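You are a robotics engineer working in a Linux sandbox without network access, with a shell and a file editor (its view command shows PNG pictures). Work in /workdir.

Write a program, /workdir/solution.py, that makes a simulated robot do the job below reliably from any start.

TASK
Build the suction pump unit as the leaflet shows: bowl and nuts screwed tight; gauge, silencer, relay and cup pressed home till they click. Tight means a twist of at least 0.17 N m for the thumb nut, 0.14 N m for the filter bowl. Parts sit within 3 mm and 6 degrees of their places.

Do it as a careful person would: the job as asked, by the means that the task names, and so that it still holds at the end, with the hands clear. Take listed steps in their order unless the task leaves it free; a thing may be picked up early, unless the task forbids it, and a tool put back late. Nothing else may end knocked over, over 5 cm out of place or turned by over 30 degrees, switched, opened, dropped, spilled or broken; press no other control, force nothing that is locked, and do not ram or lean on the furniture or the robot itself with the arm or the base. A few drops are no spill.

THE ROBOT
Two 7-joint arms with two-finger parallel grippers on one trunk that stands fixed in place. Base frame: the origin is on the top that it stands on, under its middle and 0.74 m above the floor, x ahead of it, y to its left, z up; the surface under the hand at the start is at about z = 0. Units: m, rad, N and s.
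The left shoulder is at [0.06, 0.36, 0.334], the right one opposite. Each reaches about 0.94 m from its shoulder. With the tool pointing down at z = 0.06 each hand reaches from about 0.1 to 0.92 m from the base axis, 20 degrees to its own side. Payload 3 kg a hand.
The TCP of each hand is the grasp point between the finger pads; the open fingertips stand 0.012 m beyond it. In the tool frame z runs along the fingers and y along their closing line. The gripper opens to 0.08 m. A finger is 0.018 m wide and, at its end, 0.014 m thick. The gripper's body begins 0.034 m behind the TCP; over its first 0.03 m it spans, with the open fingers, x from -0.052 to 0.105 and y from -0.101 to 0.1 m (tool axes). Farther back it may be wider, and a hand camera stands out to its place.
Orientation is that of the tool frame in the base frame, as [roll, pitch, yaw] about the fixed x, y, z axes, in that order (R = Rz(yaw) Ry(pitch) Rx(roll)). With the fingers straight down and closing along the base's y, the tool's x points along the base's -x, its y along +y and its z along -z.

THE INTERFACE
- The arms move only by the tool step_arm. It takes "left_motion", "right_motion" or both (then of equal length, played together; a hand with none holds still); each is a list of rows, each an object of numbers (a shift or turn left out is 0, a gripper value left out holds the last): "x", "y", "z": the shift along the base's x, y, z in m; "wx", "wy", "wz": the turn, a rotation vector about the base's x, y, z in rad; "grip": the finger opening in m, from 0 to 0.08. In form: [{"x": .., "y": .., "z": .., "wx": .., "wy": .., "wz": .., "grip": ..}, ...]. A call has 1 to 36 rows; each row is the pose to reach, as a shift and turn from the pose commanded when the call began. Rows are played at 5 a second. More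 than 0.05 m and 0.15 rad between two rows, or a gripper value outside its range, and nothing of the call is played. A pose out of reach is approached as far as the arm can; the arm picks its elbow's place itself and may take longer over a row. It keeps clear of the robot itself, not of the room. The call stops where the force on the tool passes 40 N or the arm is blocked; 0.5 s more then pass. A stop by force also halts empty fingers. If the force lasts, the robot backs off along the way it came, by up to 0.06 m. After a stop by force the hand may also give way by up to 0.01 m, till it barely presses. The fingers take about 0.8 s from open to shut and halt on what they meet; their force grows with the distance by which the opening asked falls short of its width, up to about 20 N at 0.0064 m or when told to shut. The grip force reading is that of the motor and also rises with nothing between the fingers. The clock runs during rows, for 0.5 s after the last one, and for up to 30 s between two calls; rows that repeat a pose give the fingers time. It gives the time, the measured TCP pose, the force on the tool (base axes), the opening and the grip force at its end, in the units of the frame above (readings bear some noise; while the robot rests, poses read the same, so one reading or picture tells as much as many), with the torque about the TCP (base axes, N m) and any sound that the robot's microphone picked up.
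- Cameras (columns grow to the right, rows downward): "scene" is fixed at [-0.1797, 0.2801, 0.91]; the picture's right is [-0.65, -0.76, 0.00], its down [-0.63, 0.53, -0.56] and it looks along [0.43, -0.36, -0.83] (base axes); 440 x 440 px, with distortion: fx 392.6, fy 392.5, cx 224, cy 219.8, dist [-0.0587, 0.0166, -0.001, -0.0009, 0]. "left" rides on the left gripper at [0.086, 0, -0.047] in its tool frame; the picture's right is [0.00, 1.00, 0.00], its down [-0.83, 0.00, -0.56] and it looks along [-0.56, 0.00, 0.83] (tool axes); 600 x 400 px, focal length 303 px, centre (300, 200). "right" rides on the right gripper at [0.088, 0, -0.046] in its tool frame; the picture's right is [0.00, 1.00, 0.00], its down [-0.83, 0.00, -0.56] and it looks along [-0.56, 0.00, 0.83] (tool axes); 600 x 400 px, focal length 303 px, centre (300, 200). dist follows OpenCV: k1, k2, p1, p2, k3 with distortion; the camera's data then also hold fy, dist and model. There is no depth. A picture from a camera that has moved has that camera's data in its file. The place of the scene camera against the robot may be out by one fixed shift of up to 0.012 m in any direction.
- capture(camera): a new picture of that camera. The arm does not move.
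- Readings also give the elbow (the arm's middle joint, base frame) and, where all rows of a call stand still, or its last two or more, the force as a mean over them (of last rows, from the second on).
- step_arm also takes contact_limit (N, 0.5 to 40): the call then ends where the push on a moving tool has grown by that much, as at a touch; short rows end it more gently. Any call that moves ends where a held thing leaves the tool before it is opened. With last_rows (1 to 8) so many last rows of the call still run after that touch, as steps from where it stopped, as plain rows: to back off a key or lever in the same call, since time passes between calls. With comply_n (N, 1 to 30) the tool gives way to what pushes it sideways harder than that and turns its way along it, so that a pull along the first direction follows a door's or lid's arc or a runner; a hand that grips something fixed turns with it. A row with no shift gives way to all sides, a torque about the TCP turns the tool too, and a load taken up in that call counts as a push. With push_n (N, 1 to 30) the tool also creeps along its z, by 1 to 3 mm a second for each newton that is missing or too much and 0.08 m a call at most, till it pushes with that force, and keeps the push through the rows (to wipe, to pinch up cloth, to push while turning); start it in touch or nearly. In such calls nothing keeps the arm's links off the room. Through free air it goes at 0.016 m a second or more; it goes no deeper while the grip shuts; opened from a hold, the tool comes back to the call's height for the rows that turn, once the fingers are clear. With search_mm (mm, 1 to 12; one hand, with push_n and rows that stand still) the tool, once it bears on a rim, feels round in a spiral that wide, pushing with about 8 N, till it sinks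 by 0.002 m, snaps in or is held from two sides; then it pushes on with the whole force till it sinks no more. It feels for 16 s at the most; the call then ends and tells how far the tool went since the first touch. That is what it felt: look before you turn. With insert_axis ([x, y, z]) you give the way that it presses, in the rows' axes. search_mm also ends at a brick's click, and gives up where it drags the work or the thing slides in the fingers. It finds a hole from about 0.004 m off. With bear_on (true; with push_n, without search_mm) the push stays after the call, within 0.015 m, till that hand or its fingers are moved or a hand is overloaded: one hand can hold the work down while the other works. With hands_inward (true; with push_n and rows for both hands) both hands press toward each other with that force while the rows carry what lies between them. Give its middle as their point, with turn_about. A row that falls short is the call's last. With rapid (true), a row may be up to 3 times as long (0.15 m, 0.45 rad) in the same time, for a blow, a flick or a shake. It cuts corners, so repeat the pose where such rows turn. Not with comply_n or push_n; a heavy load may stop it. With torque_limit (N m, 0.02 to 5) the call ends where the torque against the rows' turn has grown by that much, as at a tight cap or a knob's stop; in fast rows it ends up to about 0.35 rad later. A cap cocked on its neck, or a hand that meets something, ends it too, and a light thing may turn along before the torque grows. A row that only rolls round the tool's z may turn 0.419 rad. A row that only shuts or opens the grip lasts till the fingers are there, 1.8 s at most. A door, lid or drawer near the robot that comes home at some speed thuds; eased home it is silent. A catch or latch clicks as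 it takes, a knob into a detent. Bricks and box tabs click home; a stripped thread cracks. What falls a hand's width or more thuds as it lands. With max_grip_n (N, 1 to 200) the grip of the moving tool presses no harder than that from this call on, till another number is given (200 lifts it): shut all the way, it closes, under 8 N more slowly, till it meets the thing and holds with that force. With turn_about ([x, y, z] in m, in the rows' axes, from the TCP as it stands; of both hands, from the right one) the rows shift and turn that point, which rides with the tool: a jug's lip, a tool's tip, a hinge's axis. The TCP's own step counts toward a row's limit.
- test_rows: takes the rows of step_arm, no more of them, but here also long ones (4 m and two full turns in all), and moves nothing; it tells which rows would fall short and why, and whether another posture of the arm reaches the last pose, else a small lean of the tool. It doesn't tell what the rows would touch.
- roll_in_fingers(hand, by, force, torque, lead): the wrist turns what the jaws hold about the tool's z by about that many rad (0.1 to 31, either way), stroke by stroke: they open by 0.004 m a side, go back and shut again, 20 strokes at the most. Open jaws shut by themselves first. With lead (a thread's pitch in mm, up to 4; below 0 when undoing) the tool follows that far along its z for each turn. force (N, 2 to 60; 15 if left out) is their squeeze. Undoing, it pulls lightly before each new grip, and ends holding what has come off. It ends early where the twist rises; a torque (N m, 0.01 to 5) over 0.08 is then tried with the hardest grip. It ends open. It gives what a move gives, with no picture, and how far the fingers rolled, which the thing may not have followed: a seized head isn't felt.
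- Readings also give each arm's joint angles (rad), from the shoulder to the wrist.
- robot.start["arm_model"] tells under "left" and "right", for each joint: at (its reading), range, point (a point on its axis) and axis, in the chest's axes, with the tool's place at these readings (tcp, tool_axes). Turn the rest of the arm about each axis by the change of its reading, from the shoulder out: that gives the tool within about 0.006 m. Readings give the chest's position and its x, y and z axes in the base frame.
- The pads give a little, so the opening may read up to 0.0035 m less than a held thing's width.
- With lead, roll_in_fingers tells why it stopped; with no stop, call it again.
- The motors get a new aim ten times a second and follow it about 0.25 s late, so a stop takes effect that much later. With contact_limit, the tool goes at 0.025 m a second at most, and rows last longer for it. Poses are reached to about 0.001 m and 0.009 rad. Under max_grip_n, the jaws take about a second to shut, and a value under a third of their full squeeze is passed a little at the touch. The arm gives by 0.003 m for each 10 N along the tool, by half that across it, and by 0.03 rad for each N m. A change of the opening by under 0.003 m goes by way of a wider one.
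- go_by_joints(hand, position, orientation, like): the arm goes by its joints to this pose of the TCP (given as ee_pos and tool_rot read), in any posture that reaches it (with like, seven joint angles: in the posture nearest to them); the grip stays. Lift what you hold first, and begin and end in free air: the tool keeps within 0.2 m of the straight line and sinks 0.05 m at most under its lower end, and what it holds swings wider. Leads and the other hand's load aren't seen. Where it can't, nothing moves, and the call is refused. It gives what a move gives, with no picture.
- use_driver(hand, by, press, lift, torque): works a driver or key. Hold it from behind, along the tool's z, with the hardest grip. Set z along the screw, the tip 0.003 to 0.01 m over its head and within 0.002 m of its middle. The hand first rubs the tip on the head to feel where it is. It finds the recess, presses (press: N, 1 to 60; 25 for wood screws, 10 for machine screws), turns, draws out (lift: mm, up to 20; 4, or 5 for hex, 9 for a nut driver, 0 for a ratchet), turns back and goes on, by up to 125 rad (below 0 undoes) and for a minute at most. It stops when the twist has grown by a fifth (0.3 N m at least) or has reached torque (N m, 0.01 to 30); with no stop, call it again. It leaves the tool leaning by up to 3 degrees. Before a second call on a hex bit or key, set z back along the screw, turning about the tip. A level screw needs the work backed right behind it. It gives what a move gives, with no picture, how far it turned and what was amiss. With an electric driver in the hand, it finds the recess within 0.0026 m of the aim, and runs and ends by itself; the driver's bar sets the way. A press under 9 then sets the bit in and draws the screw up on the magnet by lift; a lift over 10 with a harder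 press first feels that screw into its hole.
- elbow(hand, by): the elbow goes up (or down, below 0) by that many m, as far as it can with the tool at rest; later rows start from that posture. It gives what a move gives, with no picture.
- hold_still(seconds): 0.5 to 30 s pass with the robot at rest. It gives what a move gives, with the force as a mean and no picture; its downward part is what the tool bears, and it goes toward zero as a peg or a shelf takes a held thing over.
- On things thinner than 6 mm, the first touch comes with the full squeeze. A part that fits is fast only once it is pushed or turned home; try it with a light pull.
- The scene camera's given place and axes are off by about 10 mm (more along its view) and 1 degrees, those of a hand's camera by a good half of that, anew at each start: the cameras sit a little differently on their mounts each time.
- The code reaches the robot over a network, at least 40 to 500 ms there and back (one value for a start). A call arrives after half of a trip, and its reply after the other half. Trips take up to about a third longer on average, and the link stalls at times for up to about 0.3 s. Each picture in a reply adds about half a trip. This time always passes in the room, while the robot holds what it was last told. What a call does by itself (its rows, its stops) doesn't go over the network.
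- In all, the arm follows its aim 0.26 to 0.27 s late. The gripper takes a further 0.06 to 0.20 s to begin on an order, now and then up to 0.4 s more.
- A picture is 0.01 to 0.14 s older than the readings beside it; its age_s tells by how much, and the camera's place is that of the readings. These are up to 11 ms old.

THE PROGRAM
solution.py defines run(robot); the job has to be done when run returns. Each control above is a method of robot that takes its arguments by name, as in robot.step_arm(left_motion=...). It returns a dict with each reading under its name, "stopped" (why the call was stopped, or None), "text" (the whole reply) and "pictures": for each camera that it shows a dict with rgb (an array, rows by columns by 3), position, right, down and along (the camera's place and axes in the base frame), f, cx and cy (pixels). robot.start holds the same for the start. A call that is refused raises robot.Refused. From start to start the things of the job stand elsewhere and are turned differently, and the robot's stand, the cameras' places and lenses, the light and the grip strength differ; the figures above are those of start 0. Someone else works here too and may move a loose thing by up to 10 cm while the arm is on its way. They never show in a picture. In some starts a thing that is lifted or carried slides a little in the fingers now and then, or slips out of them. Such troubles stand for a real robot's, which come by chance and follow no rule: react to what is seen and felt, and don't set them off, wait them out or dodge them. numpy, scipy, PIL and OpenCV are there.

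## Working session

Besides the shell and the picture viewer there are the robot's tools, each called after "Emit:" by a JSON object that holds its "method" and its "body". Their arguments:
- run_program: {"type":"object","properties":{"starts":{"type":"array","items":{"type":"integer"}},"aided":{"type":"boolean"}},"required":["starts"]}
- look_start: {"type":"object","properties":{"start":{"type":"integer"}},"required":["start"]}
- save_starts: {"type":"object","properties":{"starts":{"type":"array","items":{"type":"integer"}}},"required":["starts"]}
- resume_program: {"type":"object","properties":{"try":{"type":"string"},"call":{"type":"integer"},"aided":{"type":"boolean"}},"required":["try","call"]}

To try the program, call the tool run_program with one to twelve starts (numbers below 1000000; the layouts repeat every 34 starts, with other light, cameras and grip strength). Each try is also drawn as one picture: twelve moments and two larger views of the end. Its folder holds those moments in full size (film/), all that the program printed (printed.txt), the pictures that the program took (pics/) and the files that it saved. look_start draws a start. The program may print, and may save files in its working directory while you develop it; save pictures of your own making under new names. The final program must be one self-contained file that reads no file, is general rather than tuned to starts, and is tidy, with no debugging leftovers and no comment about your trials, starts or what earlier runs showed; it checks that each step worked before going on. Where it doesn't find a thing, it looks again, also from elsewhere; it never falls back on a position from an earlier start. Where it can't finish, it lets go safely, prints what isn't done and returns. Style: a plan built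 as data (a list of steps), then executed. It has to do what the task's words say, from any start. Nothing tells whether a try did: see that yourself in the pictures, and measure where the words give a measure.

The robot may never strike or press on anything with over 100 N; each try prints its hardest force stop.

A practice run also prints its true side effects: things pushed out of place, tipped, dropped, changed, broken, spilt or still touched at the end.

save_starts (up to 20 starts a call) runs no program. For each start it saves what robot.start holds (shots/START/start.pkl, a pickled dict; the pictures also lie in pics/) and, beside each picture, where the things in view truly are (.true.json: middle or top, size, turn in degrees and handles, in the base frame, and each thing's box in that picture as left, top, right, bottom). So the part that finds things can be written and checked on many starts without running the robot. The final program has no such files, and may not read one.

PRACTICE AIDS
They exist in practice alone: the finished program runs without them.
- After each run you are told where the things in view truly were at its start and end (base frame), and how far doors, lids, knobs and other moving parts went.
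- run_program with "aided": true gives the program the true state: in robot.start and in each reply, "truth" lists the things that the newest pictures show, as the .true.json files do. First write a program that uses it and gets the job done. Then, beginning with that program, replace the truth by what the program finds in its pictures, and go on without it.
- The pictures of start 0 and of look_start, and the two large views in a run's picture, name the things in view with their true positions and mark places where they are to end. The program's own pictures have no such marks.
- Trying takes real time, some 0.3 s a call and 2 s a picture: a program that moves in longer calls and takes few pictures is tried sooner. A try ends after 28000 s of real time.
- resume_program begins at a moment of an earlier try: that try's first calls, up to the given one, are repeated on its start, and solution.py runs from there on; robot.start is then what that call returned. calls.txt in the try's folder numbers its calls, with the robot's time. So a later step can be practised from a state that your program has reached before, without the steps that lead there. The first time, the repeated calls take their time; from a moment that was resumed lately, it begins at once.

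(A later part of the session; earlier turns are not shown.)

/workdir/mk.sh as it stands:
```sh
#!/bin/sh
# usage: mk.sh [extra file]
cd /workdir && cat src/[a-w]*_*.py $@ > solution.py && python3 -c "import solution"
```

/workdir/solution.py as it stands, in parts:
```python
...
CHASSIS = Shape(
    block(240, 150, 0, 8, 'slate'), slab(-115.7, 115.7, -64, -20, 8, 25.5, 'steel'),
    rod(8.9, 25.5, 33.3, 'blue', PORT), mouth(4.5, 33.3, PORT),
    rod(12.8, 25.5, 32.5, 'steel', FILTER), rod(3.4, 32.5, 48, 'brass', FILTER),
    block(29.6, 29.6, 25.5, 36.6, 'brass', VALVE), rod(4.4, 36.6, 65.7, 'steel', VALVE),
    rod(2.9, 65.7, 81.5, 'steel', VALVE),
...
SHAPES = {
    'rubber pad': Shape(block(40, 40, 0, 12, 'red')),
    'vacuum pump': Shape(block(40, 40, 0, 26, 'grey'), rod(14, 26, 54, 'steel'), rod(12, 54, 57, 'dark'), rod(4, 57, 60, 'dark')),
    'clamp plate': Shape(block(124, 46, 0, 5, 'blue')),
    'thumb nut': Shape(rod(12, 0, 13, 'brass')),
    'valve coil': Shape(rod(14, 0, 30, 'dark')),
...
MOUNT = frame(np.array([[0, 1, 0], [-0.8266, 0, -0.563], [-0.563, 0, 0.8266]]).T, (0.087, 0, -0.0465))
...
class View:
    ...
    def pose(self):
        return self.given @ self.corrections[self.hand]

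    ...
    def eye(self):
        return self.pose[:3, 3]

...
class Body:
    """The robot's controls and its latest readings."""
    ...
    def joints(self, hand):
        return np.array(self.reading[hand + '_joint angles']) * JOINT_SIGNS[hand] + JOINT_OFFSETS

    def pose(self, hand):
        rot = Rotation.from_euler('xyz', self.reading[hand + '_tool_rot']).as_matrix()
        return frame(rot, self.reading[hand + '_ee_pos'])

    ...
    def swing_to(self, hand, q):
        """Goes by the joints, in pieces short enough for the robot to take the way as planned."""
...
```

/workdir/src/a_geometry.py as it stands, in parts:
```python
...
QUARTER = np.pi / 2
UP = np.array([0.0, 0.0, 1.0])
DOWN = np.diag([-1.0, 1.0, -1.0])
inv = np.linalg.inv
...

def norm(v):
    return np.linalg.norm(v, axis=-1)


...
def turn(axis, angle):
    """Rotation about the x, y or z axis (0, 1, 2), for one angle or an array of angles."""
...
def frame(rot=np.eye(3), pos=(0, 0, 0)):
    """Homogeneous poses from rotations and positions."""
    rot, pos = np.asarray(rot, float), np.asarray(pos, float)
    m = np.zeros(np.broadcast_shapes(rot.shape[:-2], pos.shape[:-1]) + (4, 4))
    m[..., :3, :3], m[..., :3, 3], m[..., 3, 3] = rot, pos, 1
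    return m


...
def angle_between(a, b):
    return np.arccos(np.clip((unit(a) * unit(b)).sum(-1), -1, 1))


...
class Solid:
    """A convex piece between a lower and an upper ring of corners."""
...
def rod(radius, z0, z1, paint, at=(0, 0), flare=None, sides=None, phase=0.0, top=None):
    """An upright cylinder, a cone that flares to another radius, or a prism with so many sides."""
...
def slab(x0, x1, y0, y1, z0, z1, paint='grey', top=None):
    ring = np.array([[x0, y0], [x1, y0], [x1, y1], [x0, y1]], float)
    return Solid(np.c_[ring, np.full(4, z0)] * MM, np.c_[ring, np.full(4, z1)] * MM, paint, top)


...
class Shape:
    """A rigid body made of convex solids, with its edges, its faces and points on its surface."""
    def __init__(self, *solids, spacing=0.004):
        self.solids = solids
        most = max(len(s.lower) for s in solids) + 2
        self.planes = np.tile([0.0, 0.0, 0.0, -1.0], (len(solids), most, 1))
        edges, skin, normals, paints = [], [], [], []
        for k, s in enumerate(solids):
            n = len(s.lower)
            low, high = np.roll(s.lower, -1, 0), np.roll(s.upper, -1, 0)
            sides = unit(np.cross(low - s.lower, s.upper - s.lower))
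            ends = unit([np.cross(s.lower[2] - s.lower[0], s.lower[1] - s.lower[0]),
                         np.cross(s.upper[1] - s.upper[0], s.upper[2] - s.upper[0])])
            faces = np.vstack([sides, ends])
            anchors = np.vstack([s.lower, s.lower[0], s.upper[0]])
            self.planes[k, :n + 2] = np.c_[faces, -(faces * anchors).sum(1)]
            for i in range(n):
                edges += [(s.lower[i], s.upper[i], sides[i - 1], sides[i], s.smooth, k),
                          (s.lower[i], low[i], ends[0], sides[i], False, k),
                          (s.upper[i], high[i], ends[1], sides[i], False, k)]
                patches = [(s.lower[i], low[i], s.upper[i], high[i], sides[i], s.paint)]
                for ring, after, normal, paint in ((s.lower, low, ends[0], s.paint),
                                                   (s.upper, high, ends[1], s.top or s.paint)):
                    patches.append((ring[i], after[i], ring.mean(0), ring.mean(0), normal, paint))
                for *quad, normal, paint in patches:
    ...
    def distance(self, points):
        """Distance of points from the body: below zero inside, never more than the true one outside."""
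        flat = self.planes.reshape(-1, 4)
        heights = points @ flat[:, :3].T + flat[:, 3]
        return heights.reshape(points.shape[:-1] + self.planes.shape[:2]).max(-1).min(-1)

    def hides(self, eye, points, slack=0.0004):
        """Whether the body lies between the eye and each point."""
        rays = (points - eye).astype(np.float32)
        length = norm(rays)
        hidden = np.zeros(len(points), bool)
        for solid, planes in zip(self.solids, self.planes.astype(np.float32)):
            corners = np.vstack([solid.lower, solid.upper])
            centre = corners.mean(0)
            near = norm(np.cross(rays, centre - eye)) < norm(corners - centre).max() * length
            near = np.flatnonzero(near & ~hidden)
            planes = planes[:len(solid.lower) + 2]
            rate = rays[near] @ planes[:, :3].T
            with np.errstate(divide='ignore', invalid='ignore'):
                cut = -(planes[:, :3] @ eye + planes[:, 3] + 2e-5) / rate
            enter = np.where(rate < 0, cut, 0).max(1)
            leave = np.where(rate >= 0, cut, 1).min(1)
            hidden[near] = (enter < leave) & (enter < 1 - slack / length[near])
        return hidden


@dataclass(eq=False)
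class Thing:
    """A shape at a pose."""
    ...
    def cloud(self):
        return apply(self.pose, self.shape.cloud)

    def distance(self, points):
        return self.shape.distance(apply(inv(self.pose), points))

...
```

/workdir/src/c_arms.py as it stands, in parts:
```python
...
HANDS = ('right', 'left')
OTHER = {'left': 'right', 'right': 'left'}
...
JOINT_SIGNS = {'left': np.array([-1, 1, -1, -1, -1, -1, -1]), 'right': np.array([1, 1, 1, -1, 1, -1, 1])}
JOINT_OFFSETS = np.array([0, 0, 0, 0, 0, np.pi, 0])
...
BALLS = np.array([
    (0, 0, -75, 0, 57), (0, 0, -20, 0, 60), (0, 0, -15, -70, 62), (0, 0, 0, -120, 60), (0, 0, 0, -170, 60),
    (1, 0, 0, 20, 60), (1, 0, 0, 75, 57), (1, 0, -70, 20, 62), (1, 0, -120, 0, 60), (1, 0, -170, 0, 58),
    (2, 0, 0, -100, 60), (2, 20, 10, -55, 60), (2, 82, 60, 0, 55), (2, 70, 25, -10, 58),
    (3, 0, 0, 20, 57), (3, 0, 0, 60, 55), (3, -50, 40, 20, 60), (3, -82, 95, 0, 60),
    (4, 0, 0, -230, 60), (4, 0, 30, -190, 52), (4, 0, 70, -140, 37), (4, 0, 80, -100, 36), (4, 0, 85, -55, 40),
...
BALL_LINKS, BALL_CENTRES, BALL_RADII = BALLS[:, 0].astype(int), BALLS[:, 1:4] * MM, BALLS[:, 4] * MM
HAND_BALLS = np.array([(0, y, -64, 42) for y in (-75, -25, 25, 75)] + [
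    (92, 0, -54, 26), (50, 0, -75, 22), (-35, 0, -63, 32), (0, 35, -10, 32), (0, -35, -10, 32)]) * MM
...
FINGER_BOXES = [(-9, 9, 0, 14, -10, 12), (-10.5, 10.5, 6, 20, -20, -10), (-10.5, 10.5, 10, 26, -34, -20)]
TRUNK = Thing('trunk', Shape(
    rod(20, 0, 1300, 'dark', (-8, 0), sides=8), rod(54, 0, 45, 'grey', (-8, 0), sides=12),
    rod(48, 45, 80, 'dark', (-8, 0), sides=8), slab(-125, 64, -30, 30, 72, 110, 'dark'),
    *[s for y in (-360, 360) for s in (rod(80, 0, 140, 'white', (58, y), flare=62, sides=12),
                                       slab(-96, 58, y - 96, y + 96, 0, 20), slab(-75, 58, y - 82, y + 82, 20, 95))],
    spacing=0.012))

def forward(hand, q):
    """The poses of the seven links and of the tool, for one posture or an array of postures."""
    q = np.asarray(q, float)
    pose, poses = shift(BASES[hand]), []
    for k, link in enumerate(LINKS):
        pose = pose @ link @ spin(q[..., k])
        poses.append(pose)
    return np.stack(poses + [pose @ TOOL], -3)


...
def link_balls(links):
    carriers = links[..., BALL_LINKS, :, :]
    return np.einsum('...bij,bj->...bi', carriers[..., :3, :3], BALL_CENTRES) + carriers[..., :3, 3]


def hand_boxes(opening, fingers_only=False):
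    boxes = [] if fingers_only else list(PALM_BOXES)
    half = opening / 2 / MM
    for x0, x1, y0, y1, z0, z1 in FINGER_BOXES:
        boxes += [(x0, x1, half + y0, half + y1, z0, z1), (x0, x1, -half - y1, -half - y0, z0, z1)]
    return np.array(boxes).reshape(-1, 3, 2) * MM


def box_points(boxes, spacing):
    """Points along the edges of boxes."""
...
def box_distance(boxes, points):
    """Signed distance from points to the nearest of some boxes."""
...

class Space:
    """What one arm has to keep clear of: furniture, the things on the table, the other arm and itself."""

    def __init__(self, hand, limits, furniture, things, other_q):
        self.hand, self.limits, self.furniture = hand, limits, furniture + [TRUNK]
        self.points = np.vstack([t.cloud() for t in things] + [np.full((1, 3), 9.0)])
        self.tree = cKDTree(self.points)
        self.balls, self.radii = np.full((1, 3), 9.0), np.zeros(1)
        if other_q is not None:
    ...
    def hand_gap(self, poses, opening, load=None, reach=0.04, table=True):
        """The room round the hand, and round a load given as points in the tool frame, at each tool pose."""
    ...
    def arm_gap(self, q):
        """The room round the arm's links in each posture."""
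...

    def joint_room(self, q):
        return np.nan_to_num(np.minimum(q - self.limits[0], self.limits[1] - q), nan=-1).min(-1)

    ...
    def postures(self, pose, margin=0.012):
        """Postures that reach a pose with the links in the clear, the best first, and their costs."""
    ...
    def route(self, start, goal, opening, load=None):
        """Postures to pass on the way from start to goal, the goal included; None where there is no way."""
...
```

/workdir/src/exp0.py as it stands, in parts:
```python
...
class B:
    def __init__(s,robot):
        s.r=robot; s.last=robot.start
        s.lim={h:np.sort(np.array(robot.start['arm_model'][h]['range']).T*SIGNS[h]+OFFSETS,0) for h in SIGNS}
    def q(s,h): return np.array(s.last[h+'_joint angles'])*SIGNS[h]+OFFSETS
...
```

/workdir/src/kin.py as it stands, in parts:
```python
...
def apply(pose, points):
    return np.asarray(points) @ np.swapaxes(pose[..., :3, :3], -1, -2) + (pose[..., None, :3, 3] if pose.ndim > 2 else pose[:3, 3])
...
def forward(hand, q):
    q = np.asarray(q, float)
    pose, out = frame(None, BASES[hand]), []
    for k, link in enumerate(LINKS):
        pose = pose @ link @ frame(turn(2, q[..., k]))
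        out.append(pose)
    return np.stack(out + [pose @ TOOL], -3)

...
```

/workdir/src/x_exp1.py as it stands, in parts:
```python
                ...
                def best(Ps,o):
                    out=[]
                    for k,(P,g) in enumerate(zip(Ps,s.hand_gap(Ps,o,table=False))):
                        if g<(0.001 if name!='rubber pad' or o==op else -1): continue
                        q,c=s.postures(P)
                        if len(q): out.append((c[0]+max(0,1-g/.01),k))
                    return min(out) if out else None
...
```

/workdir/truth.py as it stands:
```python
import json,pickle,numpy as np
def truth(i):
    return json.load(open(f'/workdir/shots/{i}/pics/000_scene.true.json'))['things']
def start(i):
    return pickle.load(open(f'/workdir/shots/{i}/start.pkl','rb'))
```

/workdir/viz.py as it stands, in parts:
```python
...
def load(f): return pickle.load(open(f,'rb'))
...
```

```bash
cd /workdir && cat > t4.py <<'E'
from dev import *
import collections,re
D=[];T=[]
for s in (25,23,14):
    d,t=load(f'runs/011_start{s}/data.pkl');D+=d;T+=t
st=TR.start(0);lim={h:np.sort(np.array(st['arm_model'][h]['range']).T*JOINT_SIGNS[h]+JOINT_OFFSETS,0) for h in HANDS}
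print(lim['right'])
print(collections.Counter((d['h'],d['ok'],d['msg']) for d in D))
print(collections.Counter(re.sub(r'[-\d.]+','#',t['r']['text'])[:420] for t in T).most_common(12))
print(T[0]['r'].keys())
def feats(d,q):
    h=d['h'];s=Space(h,lim[h],[],[],d['o']);L=forward(h,q);balls=link_balls(L)
    room=np.minimum(q-lim[h][0],lim[h][1]-q)
    return dict(j=int(room.argmin())+1,room=room.min(),hand=s.hand_gap(L[7][None],.08,reach=.2,table=False)[0],arm=s.arm_gap(q[None])[0],z=L[7][2,3])
for d in D:
    if not d['ok'] or d['msg']:
        f=feats(d,d['q']);print(d['h'][0],d['ok'],d['q'].round(2),forward(d['h'],d['q'])[7,:2,3].round(2),{k:round(float(v),3) for k,v in f.items()},'dq %.2f'%abs(d['q']-d['q0']).max(), 'dev %.2f'%abs(d['q']-d['q1']).max() if d['ok'] else '')
ok=[(feats(d,d['q1']),abs(d['q1']-d['q']).max()) for d in D if d['ok']]
for k in('room','hand','arm'): print(k,np.sort([f[k] for f,_ in ok])[:25])
print(np.sort([x for _,x in ok])[::-1][:40])
E
python3 t4.py | cut -c1-1800 | awk 'NR<6 || NR%2==0 || /^(room|hand|arm|\[| )/'
```

```text
[[-2.862 -1.728 -2.862 -3.037 -2.862  0.017 -3.648]
 [ 2.862  1.728  2.862 -0.105  2.862  3.718  2.077]]
Counter({('right', True, None): 429, ('left', True, None): 351, ('left', False, 'go_by_joints was refused: it found no way there; nothing moved'): 18, ('right', False, 'go_by_joints was refused: it found no way there; nothing moved'): 17, ('left', True, 'stopped (left hand): the force on the tool passed its limit at 40 N (the readings are from after the stop); the commanded pose is now the measured one'): 2, ('left', True, 'stopped (left hand): the force on the tool passed its limit at 42 N (the readings are from after the stop); the commanded pose is now the measured one'): 1, ('left', True, 'stopped (left hand): the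 force on the tool passed its limit at 41 N (the readings are from after the stop); the commanded pose is now the measured one'): 1, ('left', True, 'stopped (left hand): the force on the tool passed its limit at 61 N (the readings are from after the stop); the commanded pose is now the measured one'): 1})
[('every row is in reach', 40), ("right hand would fall short: row # (row #: the arm would meet the robot's body; short by # m and # rad; another posture of the arm reaches the last pose)", 18), ('right hand would fall short: row # (row #: joint #, # at its end (# is at the shoulder); short by # m and # rad; another posture of the arm reaches the last pose)', 14), ("left hand would fall short: row # (row #: the arm would meet the robot's body; short by # m and # rad; another posture of the arm reaches the last pose)", 12), ("left hand would fall short: row # (row #: the arm would meet the robot's body; short by # m and # rad; no clear posture reaches the last pose from here; it does with the tool turned by [#, #, #] rad about the base axes)", 7), ('left hand would fall short: row # (row #: joint #, # at its end (# is at the shoulder); short by # m and # rad; another posture of the arm reaches the last pose)', 7), ('right hand would fall short: row # (row #: joint #, # at its end (# is at the shoulder); short by # m and # rad; no clear posture reaches the last pose from here; it does with the tool turned by [#, #, #] rad about the base axes)', 4), ('left hand would fall short: row # (row #: joint #, # at its end (# is at the shoulder); short by # m and # rad; no clear posture reaches the last pose from here; it does with the tool turned by [#, #, #] rad about the base axes)', 3), ('left hand would fall short: row # (row #: joint # at its end (# is at the shoulder); short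 by # m and # rad; another posture of the arm reaches the last pose)', 3), ("right hand would fall short: row # (row #: the arm would meet the robot's body; short by # m and # rad; no clear posture reaches the last pose from here; it does with the tool turned by [#, #, #] rad about the base axes)", 2), ('
dict_keys(['stopped', 'text', 'right hand would fall short', 'pictures'])
r False [ 0.03  0.36 -1.35 -2.91 -1.55  3.24  1.58] [ 0.14 -0.62] {'j': 4.0, 'room': 0.126, 'hand': 0.063, 'arm': 0.074, 'z': 0.057} dq 0.15 
r False [ 1.19  0.25 -0.24 -2.88  2.62  3.51  1.6 ] [ 0.2  -0.32] {'j': 4.0, 'room': 0.158, 'hand': 0.034, 'arm': 0.042, 'z': 0.079} dq 0.23 
l False [-0.72  0.59 -0.77 -2.27  0.01  3.19  0.77] [ 0.08 -0.26] {'j': 6.0, 'room': 0.531, 'hand': 0.021, 'arm': 0.035, 'z': 0.136} dq 0.12 
l False [ 0.28 -0.73 -1.76 -2.64 -1.3   2.28 -0.18] [ 0.15 -0.02] {'j': 4.0, 'room': 0.401, 'hand': 0.024, 'arm': 0.024, 'z': 0.093} dq 0.12 
l False [ 2.71  0.23 -0.51 -2.81  2.69  3.61  2.52] [0.06 0.53] {'j': 6.0, 'room': 0.106, 'hand': 0.013, 'arm': 0.015, 'z': 0.103} dq 0.20 
r False [-1.72  0.44  1.05 -2.8   2.45  3.71 -1.75] [ 0.15 -0.48] {'j': 6.0, 'room': 0.011, 'hand': 0.017, 'arm': 0.018, 'z': 0.08} dq 0.18 
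r False [ 1.94  0.25 -1.22 -2.84 -2.55  3.61 -2.35] [ 0.15 -0.22] {'j': 6.0, 'room': 0.103, 'hand': 0.013, 'arm': 0.014, 'z': 0.096} dq 0.25 
l False [-1.3   0.57 -0.27 -2.23  0.78  2.78  0.32] [ 0.03 -0.18] {'j': 4.0, 'room': 0.81, 'hand': 0.008, 'arm': 0.017, 'z': 0.026} dq 0.14 
l False [-0.28  0.23 -1.25 -2.65 -0.18  2.88  0.47] [ 0.05 -0.1 ] {'j': 4.0, 'room': 0.385, 'hand': 0.015, 'arm': 0.011, 'z': 0.137} dq 0.11 
l False [-1.27  0.51 -0.27 -2.3  -0.56  2.93 -0.78] [ 0.08 -0.18] {'j': 4.0, 'room': 0.733, 'hand': 0.011, 'arm': 0.022, 'z': 0.044} dq 0.14 
l False [ 0.03  0.31  0.78 -2.83 -2.69  3.62 -1.88] [0.06 0.54] {'j': 6.0, 'room': 0.097, 'hand': 0.042, 'arm': 0.022, 'z': 0.114} dq 0.20 
l False [-1.87 -0.32  0.28 -3.01 -2.67  3.51  1.47] [0.11 0.2 ] {'j': 4.0, 'room': 0.023, 'hand': 0.028, 'arm': 0.016, 'z': 0.137} dq 0.19 
r False [ 2.32 -0.19 -1.76 -2.85  2.51  3.53 -2.  ] [ 0.24 -0.3 ] {'j': 4.0, 'room': 0.184, 'hand': 0.027, 'arm': 0.029, 'z': 0.096} dq 0.28 
r False [ 1.45 -0.84 -1.31 -2.95 -1.05  2.28 -1.95] [ 0.32 -0.22] {'j': 4.0, 'room': 0.085, 'hand': 0.179, 'arm': 0.065, 'z': 0.146} dq 0.15 
r False [ 2.01 -0.9  -1.6  -2.96 -0.87  2.2  -2.75] [ 0.17 -0.15] {'j': 4.0, 'room': 0.074, 'hand': 0.058, 'arm': 0.058, 'z': 0.105} dq 0.18 
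r False [ 2.49 -0.3  -1.39 -2.99 -0.97  2.73 -1.85] [ 0.11 -0.09] {'j': 4.0, 'room': 0.048, 'hand': 0.005, 'arm': 0.037, 'z': 0.086} dq 0.21 
r False [ 0.32  1.23  1.27 -2.08 -1.44  1.66  1.03] [0.14 0.14] {'j': 2.0, 'room': 0.494, 'hand': 0.025, 'arm': 0.003, 'z': 0.049} dq 0.21 
l True [ 1.35  0.4  -0.91 -2.55 -1.5   2.94 -0.27] [0.47 0.53] {'j': 4.0, 'room': 0.49, 'hand': 0.2, 'arm': 0.138, 'z': 0.078} dq 0.65 dev 0.13
l True [ 1.63  0.72 -1.21 -2.73 -1.99  3.41 -0.35] [0.32 0.43] {'j': 6.0, 'room': 0.31, 'hand': 0.131, 'arm': 0.106, 'z': 0.038} dq 0.60 dev 0.56
l True [ 1.35  0.4  -0.91 -2.55 -1.5   2.94 -0.27] [0.47 0.53] {'j': 4.0, 'room': 0.49, 'hand': 0.2, 'arm': 0.138, 'z': 0.078} dq 0.08 dev 0.08
room [-0.     0.009  0.012  0.012  0.014  0.014  0.016  0.016  0.021  0.023  0.028  0.042  0.042  0.047  0.051  0.051  0.054  0.058  0.061  0.066  0.073  0.077  0.077  0.079  0.08 ]
hand [0.003 0.005 0.007 0.01  0.013 0.014 0.016 0.017 0.022 0.022 0.022 0.022 0.023 0.024 0.025 0.025 0.025 0.026 0.026 0.028 0.028 0.028 0.029 0.029 0.029]
arm [0.002 0.005 0.005 0.006 0.007 0.01  0.011 0.011 0.012 0.012 0.013 0.013 0.013 0.014 0.014 0.015 0.015 0.015 0.017 0.018 0.019 0.02  0.021 0.022 0.022]
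[0.674 0.557 0.435 0.414 0.388 0.286 0.267 0.256 0.241 0.232 0.208 0.205 0.198 0.198 0.197 0.195 0.191 0.189 0.187 0.175 0.173 0.173 0.164 0.162 0.16  0.158 0.154 0.154 0.151 0.15  0.149 0.146 0.142
 0.14  0.138 0.133 0.133 0.128 0.128 0.125]
```

```bash
cd /workdir && cat > t4.py <<'E'
from dev import *
D=[]
for s in (25,23,14):
    d,t=load(f'runs/011_start{s}/data.pkl');D+=d
POLE=Thing('p',Shape(*TRUNK.shape.solids[:4],spacing=1));BASE=Thing('b',Shape(*TRUNK.shape.solids[4:],spacing=1))
HP=box_points(hand_boxes(.08),.01)
def feats(d,q):
    h=d['h'];L=forward(h,q);B=link_balls(L);R=BALL_RADII;K=BALL_LINKS;O=link_balls(forward(OTHER[h],d['o']))
    G=norm(B[:,None]-B)-R[:,None]-R;H=apply(L[7],HP)
    hb=box_distance(hand_boxes(.08),apply(inv(L[7]),B))-R
    return np.array([G[K==4][:,K==0].min(),G[K==4][:,K==1].min(),G[K>=5][:,K<=1].min(),hb[K<=3].min(),hb[K==4].min(),(BASE.distance(B)-R)[K>=4].min(),BASE.distance(H).min(),(POLE.distance(B)-R).min(),POLE.distance(H).min(),
       (norm(B[:,None]-O)-R[:,None]-R).min(),(box_distance(hand_boxes(.08),apply(inv(L[7]),O))-R).min(),H[:,2].min(),(B[:,2]-R)[K>=2].min()])*1e3
print('f-0 f-1 w-01 h-own h-fore a-base h-base a-pole h-pole a-oth h-oth h-z a-z')
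OK=np.array([feats(d,d['q1']) for d in D if d['ok'] and not d['msg']])
print(np.sort(OK,0)[[0,1,2,4,8,16]].round().astype(int))
thr=np.sort(OK,0)[1]
for d in D:
    if not d['ok']:
        f=feats(d,d['q']);print(d['h'][0],' '.join('%4d%s'%(x,'*' if x<t else ' ') for x,t in zip(f,thr)),d['q'][3:6].round(2))
E
python3 t4.py
```

```text
f-0 f-1 w-01 h-own h-fore a-base h-base a-pole h-pole a-oth h-oth h-z a-z
[[ 20  26   2  12  55  52  22   5   3   7  38   7  98]
 [ 24  27   5  24  55  53  24   6   5  13  46   9  99]
 [ 29  31  14  29  55  54  25  10   6  17  48   9 100]
 [ 32  38  18  36  55  56  27  11  14  28  57  10 101]
 [ 42  58  27  46  55  63  34  14  19  58  66  17 108]
 [ 62  65  35  66  55  70  45  24  29  66  85  26 119]]
r  -12*   58    77   108    55    74    61   197   473   465   774    31   135  [-2.91 -1.55  3.24]
r  105    70    13    28    63    44*   28   148   175   419   477    63   163  [-2.98  2.82  3.32]
r  147    84    47    42    55    60    33    86   157   346   473    47   143  [-2.88  2.62  3.51]
l  373   224   443   311    55    73    12*   42   305    31     6*  110   213  [-1.07  0.39  2.37]
l  231   157   292   336    64    80    24    65   109    34    21*  104   187  [-2.27  0.01  3.19]
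l  315   193   376   341    64    38*    7*    4*  161    34    50     7*  100  [-1.86  0.48  3.11]
l   73   113   163   202    65   153   142    23    24   169   171    77   175  [-2.64 -1.3   2.28]
r  258   161   291   314    68    78    21*   41    63    41    50    34   138  [-2.23 -1.16  2.32]
l  151    94    40    15*   55    57    12*  197   361   463   677    83   174  [-2.81  2.69  3.61]
r  126    53     9    41    61    83    47   203   365   414   658    93   197  [-2.9  -2.56  3.6 ]
r  182    95    71    17*   58    79    16*  223   349   535   646    55   156  [-2.8   2.45  3.71]
r  130   100    35    51    59    98    63   219   278   517   564   123   221  [-2.76  2.76  3.71]
r   53    90    27    13*   68    63    12*  124   107   343   396    74   177  [-2.84 -2.55  3.61]
l  381   222   449   255    63    90    73     6   244    37    76    91   179  [-0.82  0.29  1.76]
l  261   162   323   338    60    37*    7*   16    20    47    38*    6*  108  [-2.23  0.78  2.78]
l  224   136   263   326    60   101    42    31    44    89    73    77   170  [-2.47  0.37  3.39]
l  145   114   157   248    60   156   133    10    13   119   129   112   214  [-2.65 -0.18  2.88]
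l  218   124   209   267    60   114    99    24    13   100   145    79   175  [-2.58 -0.07  2.72]
l  246   154   312   338    56    55     8*   22    29    59    41*   19   122  [-2.3  -0.56  2.93]
l  179    91    33    16*   55    66    15*  110   160   358   461    82   183  [-2.83  2.64  3.63]
l  125    91    22    29    61    78    41   197   383   456   684    80   171  [-2.83 -2.69  3.62]
l   27    65     8    59    65    37*   35   102   119   362   426    18   114  [-3.02 -2.7   2.89]
l   82    66    21    16*   56    79    27    82    70   314   343   120   219  [-3.01 -2.67  3.51]
r   95    81     6     8*   71    88    23*  144   122   342   401   109   210  [-2.91  2.57  3.63]
r  113    88    31    29    63   101    26   164   167   428   469    80   179  [-2.85  2.51  3.53]
r    2*   54    41    59    65   118    62   171   170   478   476    79   164  [-3.03 -0.84  1.75]
r    4*   61    65   135    62   157   178   198   204   434   419   129   228  [-2.95 -1.05  2.28]
r  106    21*   16    19*   60    51*   17*   62    45   301   343    65   165  [-2.92 -2.35  3.5 ]
r    1*   65    58   136    72   122    97   102    57   344   333    72   167  [-2.96 -0.87  2.2 ]
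l  114    87    83   136    67   118    93    55    68   246   314    48   138  [-2.86  1.47  2.33]
r   -3*   58    52   145    60   105   104    36     4*  260   267    71   169  [-2.99 -0.97  2.73]
r    0*   63    78   113    61   147    99   107    63   281   286   144   241  [-2.91 -1.26  2.01]
r  284   175   330   248    64    56    59    44    24     3*   99    19   121  [-2.08 -1.44  1.66]
l  105    71     7    46    55    65    33    66    45   253   302    77   179  [-2.97  2.41  3.21]
l   30    84    67    25    55    93    13*   97   145   372   458    42   138  [-2.86 -2.24  3.51]
```

```bash
cd /workdir && df -h . | tail -1
python3 - <<'E'
s=open('src/c_arms.py').read()
a=s.index("TRUNK = Thing(");b=s.index("def forward(")
s=s[:a]+'''WRIST_BOXES = [(-44, 44, -44, 44, -215, -100), (-28, 28, -92, -40, -150, -98), (-20, 20, 40, 85, -135, -100)]
POLE = Thing('pole', Shape(
    rod(20, 0, 1300, 'dark', (-8, 0), sides=8), rod(54, 0, 45, 'grey', (-8, 0), sides=12),
    rod(48, 45, 80, 'dark', (-8, 0), sides=8), slab(-125, 64, -30, 30, 72, 110, 'dark'), spacing=1))
FEET = Thing('feet', Shape(*[s for y in (-360, 360) for s in (
    rod(80, 0, 140, 'white', (58, y), flare=62, sides=12),
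    slab(-96, 58, y - 96, y + 96, 0, 20), slab(-75, 58, y - 82, y + 82, 20, 95))], spacing=1))
RESTS = {'left': np.array([0.3, -0.9, 0, -2.0, 0, 1.3, 0]), 'right': np.array([0, -0.9, 0, -2.0, 0, 1.3, 0])}


'''+s[b:]
a=s.index("class Space:");b=s.index("    def joint_room(")
s=s[:a]+'''def arm_balls(hand, q):
    """Centres and radii of balls that cover an arm with its hand."""
    links = forward(hand, q)
    return np.vstack([link_balls(links), apply(links[7], HAND_BALLS[:, :3])]), np.r_[BALL_RADII, HAND_BALLS[:, 3]]


class Space:
    """What one arm has to keep clear of: furniture, the things on the table, the other arm and itself.

    Gaps to the robot's own body are counted short, since its controls insist on more room there.
    """

    def __init__(self, hand, limits, furniture, things, other_q, other_hand=True):
        self.hand, self.limits, self.furniture = hand, limits, furniture
        self.points = np.vstack([t.cloud() for t in things] + [np.full((1, 3), 9.0)]).astype(np.float32)
        self.tree = cKDTree(self.points, balanced_tree=False)
        count = None if other_hand else len(BALLS) - 3
        self.balls, self.radii = (part[:count] for part in arm_balls(OTHER[hand], other_q))

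    def hand_gap(self, poses, opening, load=None, reach=0.04):
        """The room round the hand, and round a load given as points in the tool frame, at each tool pose."""
        boxes = hand_boxes(opening)
        if load is not None:
            boxes = np.vstack([boxes, np.stack([load.min(0), load.max(0)], -1)[None]])
        probes = apply(poses, box_points(boxes, 0.03))
        low, high = probes.min(1) - reach, probes.max(1) + reach
        gap = np.minimum(reach, probes[..., 2].min(1))
        for thing, margin in [(t, 0) for t in self.furniture] + [(POLE, 0.006), (FEET, 0.012)]:
            near = (gap > -0.002) & (thing.distance((low + high) / 2) < norm(high - low) / 2)
            gap[near] = np.minimum(gap[near], thing.distance(probes[near]).min(1) - margin)
        back = inv(poses)
        gap = np.minimum(gap, (box_distance(boxes, apply(back, self.balls)) - self.radii).min(1) - 0.02)
        for k in np.flatnonzero((low[:, 2] < 0.1) & (gap > -0.002)):
            near = self.points[((self.points > low[k]) & (self.points < high[k])).all(1)]
            if len(near):
                gap[k] = min(gap[k], box_distance(boxes, apply(back[k], near)).min())
        return gap

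    def arm_gap(self, q):
        """The room round the arm's links in each posture."""
        links = forward(self.hand, q)
        balls = link_balls(links)
        free, far, near, inner = BALL_LINKS >= 2, BALL_LINKS >= 4, BALL_LINKS <= 1, BALL_LINKS <= 3
        gaps = [balls[:, free, 2] - BALL_RADII[free],
                self.tree.query(balls[:, far], distance_upper_bound=0.11)[0] - BALL_RADII[far],
                POLE.distance(balls[:, free]) - BALL_RADII[free],
                FEET.distance(balls[:, far]) - BALL_RADII[far] - 0.035,
                (norm(balls[:, :, None] - self.balls) - self.radii).min(2) - BALL_RADII - 0.01,
                (norm(balls[:, far, None] - balls[:, None, near]) - BALL_RADII[near]).min(2) - BALL_RADII[far] - 0.005,
                box_distance(hand_boxes(0.08), apply(inv(links[:, 7]), balls[:, inner])) - BALL_RADII[inner] - 0.015]
        return np.hstack(gaps + [thing.distance(balls) - BALL_RADII for thing in self.furniture]).min(1)

'''+s[b:]
open('src/c_arms.py','w').write(s)
s=open('src/a_geometry.py').read()
s=s.replace('''def norm(v):
    return np.linalg.norm(v, axis=-1)
''','''def norm(v):
    return np.sqrt(np.einsum('...i,...i', v, v))
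''')
s=s.replace('''        flat = self.planes.reshape(-1, 4)
        heights = points @ flat[:, :3].T + flat[:, 3]
        return heights.reshape(points.shape[:-1] + self.planes.shape[:2]).max(-1).min(-1)
''','''        flat = points.reshape(-1, 3).T.astype(np.float32)
        nearest = [(planes[:, :3] @ flat + planes[:, 3:]).max(0) for planes in self.planes]
        return np.min(nearest, 0).reshape(points.shape[:-1])
''')
s=s.replace('''        most = max(len(s.lower) for s in solids) + 2
        self.planes = np.tile([0.0, 0.0, 0.0, -1.0], (len(solids), most, 1))
''','''        self.planes, self.bounds = [], []
''')
s=s.replace('''            self.planes[k, :n + 2] = np.c_[faces, -(faces * anchors).sum(1)]
''','''            self.planes.append(np.c_[faces, -(faces * anchors).sum(1)].astype(np.float32))
            corners = np.vstack([s.lower, s.upper])
            self.bounds.append((corners.mean(0), norm(corners - corners.mean(0)).max()))
''')
a=s.index("    def hides(");b=s.index("@dataclass(eq=False)")
s=s[:a]+'''    def hides(self, eyes, points, slack=0.0004):
        """Whether the body lies between each point and its eye."""
        rays = eyes - points
        length = norm(rays)
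        rays, points = (rays / length[:, None]).astype(np.float32), points.astype(np.float32)
        hidden = np.zeros(len(points), bool)
        for (centre, radius), planes in zip(self.bounds, self.planes):
            offset = centre - points
            miss = (offset * offset).sum(1) - np.maximum((offset * rays).sum(1), 0) ** 2
            near = np.flatnonzero((miss < radius ** 2) & ~hidden)
            if len(near):
                rate = planes[:, :3] @ rays[near].T
                cut = -(planes[:, :3] @ points[near].T + planes[:, 3:] + 2e-5) / np.where(rate == 0, 1e-9, rate)
                enter = np.where(rate < 0, cut, slack).max(0).clip(slack)
                hidden[near] = enter < np.minimum(np.where(rate >= 0, cut, 9).min(0), length[near])
        return hidden


'''+s[b:]
open('src/a_geometry.py','w').write(s)
E
cat > src/x_collect.py <<'E'
import pickle,time
def camera_poses(target,distance,headings,tilts,leans=(0,)):
    h,t,l=np.array(list(product(headings,tilts,leans))).T
    R=turn(2,h)@turn(0,l)@turn(1,0.598-t)@DOWN
    return frame(R,np.array(target)-R@(MOUNT[:3,2]*distance+MOUNT[:3,3]))
def run(robot):
    b=Body(robot);LOG=open('log.txt','w')
    def log(*a): print(*a,file=LOG,flush=True)
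    T=[]
    def note(r):
        for t in r.get('truth') or []:
            if 'size' not in t: continue
            old=[u for u in T if u['name']==t['name'] and (norm(np.array(u['centre'])-t['centre'])<.02 or not('nut' in t['name'] or 'plug' in t['name']))]
            for u in old: T.remove(u)
            T.append(t)
    note(robot.start)
    def get(n): return [t for t in T if t['name']==n]
    def tpose(t): return frame(turn(2,np.radians(t['yaw'])),np.array(t['centre'])-[0,0,t['size'][2]/2])
    py=get('clamp plate')[0]['centre'][1];wy=py-0.67
    ch=Thing('c',CHASSIS,tpose(get('pump chassis')[0]))
    wedge=Solid(np.array([[.47,-1.2,0],[.9,-1.2,0],[.9,py+.15,0],[.47,py+.15,0]]),np.array([[.66,-1.2,.32],[.9,-1.2,.32],[.9,py+.15,.32],[.66,py+.15,.32]]),'white')
    furn=[Thing('wall',Shape(slab(-1000,1000,-2000,wy*1000,0,1500),slab(740,1000,-2000,2000,0,1500),wedge,slab(450,700,py*1e3+100,2000,0,110),spacing=1))]
    low=Thing('low',Shape(slab(-100,700,-1200,600,0,50),spacing=1))
    def space(h): return Space(h,b.limits[h],furn,[ch],b.joints(OTHER[h]))
    def travel(h,qs):
        s=space(h);s.furniture=furn+[low]
        for q in qs[:4]:
            way=s.route(b.joints(h),q,0.08)
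            if way is None: log('no route');continue
            try:
                for v in way: b.swing_to(h,v)
            except Trouble as e: log(e,np.round(q,2),s.arm_gap(q[None]));continue
            return True
    def goto(h,poses,pen=None,target=None):
        if abs(b.joints(OTHER[h])-RESTS[OTHER[h]]).max()>.4: travel(OTHER[h],[RESTS[OTHER[h]]])
        s=space(h);s.furniture=furn+[low];best=[]
        pen=np.zeros(len(poses)) if pen is None else pen
        if target is not None:
            eyes=(poses@MOUNT)[:,:3,3];X=np.tile(target,(len(poses),1))
            pen=pen+100*(FEET.shape.hides(eyes,X)|POLE.shape.hides(eyes,X))
        pen=pen+100*(s.hand_gap(poses,0.08)<.02)
        for k in np.argsort(pen+.15*angle_between(poses[:,:3,0],b.pose(h)[:3,0])):
            if pen[k]>50 or len(best)>=6: break
            q,c=s.postures(poses[k],0.02)
            if len(q):
                c=c+0.3*np.abs(q-b.joints(h)).max(1)+pen[k]
                best.append((c.min(),q[c.argmin()]))
        if travel(h,[q for c,q in sorted(best,key=lambda e:e[0])]): return True
        log('cannot',h,poses[0][:3,3].round(2));return False
    shots=[]
    def snap(h,tag):
        r=robot.capture(camera=h);note(r);p=dict(r['pictures'][h])
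        cv2.imwrite(f'v{len(shots):02d}.png',p.pop('rgb')[...,::-1])
        shots.append(dict(tag=tag,cam=h,pic=p,truth=r.get('truth'),state={k:v for k,v in b.reading.items() if k not in('pictures','truth')}))
        return True
    def look(h,tag,*a):
        return goto(h,*a) and snap(h,tag)
    t0=time.time();ALL=np.arange(12)*np.pi/6
    def pref(P,t):
        return 2*np.abs(angle_between(-(P@MOUNT)[:,:3,2],UP)-t)
    def survey(h,x,y,hd=ALL):
        P=camera_poses((x,y,0),.35,hd,(0,-.25,.25,.5,.7),(0,.35,-.35));look(h,'survey',P,pref(P,0),(x,y,.02))
    def around(h,tag,c,dists,n,tilt,dirs):
        for k in range(n):
            P=np.vstack([camera_poses(c,d,ALL,(.1,.35,.6,.85),(0,.4,-.4)) for d in dists]);A=(P@MOUNT)[:,:3,2]
            pen=pref(P,tilt)+8*(norm((P@MOUNT)[:,:3,3]-c)-dists[0])
            for a in dirs: pen+=3*np.maximum(0,.9-angle_between(A,a[:3,2]))+np.maximum(0,1.2-angle_between(P[:,:3,1],a[:3,0]))
            if not look(h,tag,P,pen,c): return k
            dirs.append(b.pose(h)@MOUNT)
        return n
    try:
        for h in HANDS: snap(h,'start')
        look('right','wall',camera_poses((.3,-.6,0),.45,[-QUARTER],(.7,.85)))
        look('right','leaflet',camera_poses((.5,-.2,0),.45,[0],(.5,.6)))
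        c=ch.centre-[0,0,.02]
        around('right','chassis',c,(.23,.28,.34),4,.55,[])
        y=-.1
        while y>wy+.05:
            survey('right',.37,y,[0,-.5,-QUARTER]);y-=.3
        survey('right',.12,-.15);survey('right',.12,max(wy+.08,-.6))
        if wy<-.8: survey('right',.12,wy+.15)
        rest=[]
        def small(t): return t['name'] in SHAPES
        for t in [t for t in T if small(t) and t['centre'][1]<-.05]:
            dirs=[];n=around('right','close '+t['name'],np.array(t['centre']),(.16,.2,.25),2,.6,dirs)
            if n<2: rest.append((t,2-n,dirs))
        survey('left',.37,.18,[0]);survey('left',.12,.13)
        look('left','panel',camera_poses((.48,py+.28,0),.3,[0,.5,-.5],(.5,.7)))
        around('left','chassis',c,(.23,.28,.34,.42),4,.55,[])
        for t,n,dirs in rest+[(t,2,[]) for t in T if small(t) and t['centre'][1]>=-.05]:
            around('left','close '+t['name'],np.array(t['centre']),(.16,.2,.25),n,.6,dirs)
    finally:
        pickle.dump(dict(shots=shots,things=T,arm=robot.start['arm_model']),open('meta.pkl','wb'))
        print('real %.0f cpu %.0f'%(time.time()-t0,time.process_time()))
E
./mk.sh src/x_collect.py && cat > fake.py <<'E'
"""Kinematic stand-in for the robot, for dry runs."""
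from dev import *
class Fake:
    class Refused(Exception): pass
    def __init__(s,i):
        s.start=TR.start(i);s.start['truth']=TR.truth(i);s.r={k:v for k,v in s.start.items() if k!='pictures'};s.n=0
    def q(s,h): return np.array(s.r[h+'_joint angles'])*JOINT_SIGNS[h]+JOINT_OFFSETS
    def set(s,h,q):
        P=forward(h,q)[7];s.r=dict(s.r);s.n+=1
        s.r.update({h+'_joint angles':((q-JOINT_OFFSETS)*JOINT_SIGNS[h]).tolist(),h+'_ee_pos':P[:3,3].tolist(),h+'_tool_rot':Rotation.from_matrix(P[:3,:3]).as_euler('xyz').tolist(),'stopped':None,'text':''})
        return s.r
    def go_by_joints(s,hand,position,orientation,like): return s.set(hand,np.array(like)*JOINT_SIGNS[hand]+JOINT_OFFSETS)
    def capture(s,camera): return dict(pictures={camera:s.start['pictures'][camera]},truth=None)
E
mkdir -p /tmp/dry && cd /tmp/dry && cat > /tmp/dry/d.py <<'E'
import sys;sys.path.insert(0,'/workdir')
from fake import *
import solution
for i in (0,15,26):
    t=time.process_time();f=Fake(i);solution.run(f);print(i,f.n,time.process_time()-t,len(load('meta.pkl')['shots']),open('log.txt').read())
E
python3 d.py
```

```text
/dev/vda        252G  1.7G   80G   3% /
real 8 cpu 9
0 73 8.213264122 45 no route
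no route

real 6 cpu 15
15 72 6.443592962999999 45 
real 7 cpu 22
26 87 6.768515756999999 46 
```

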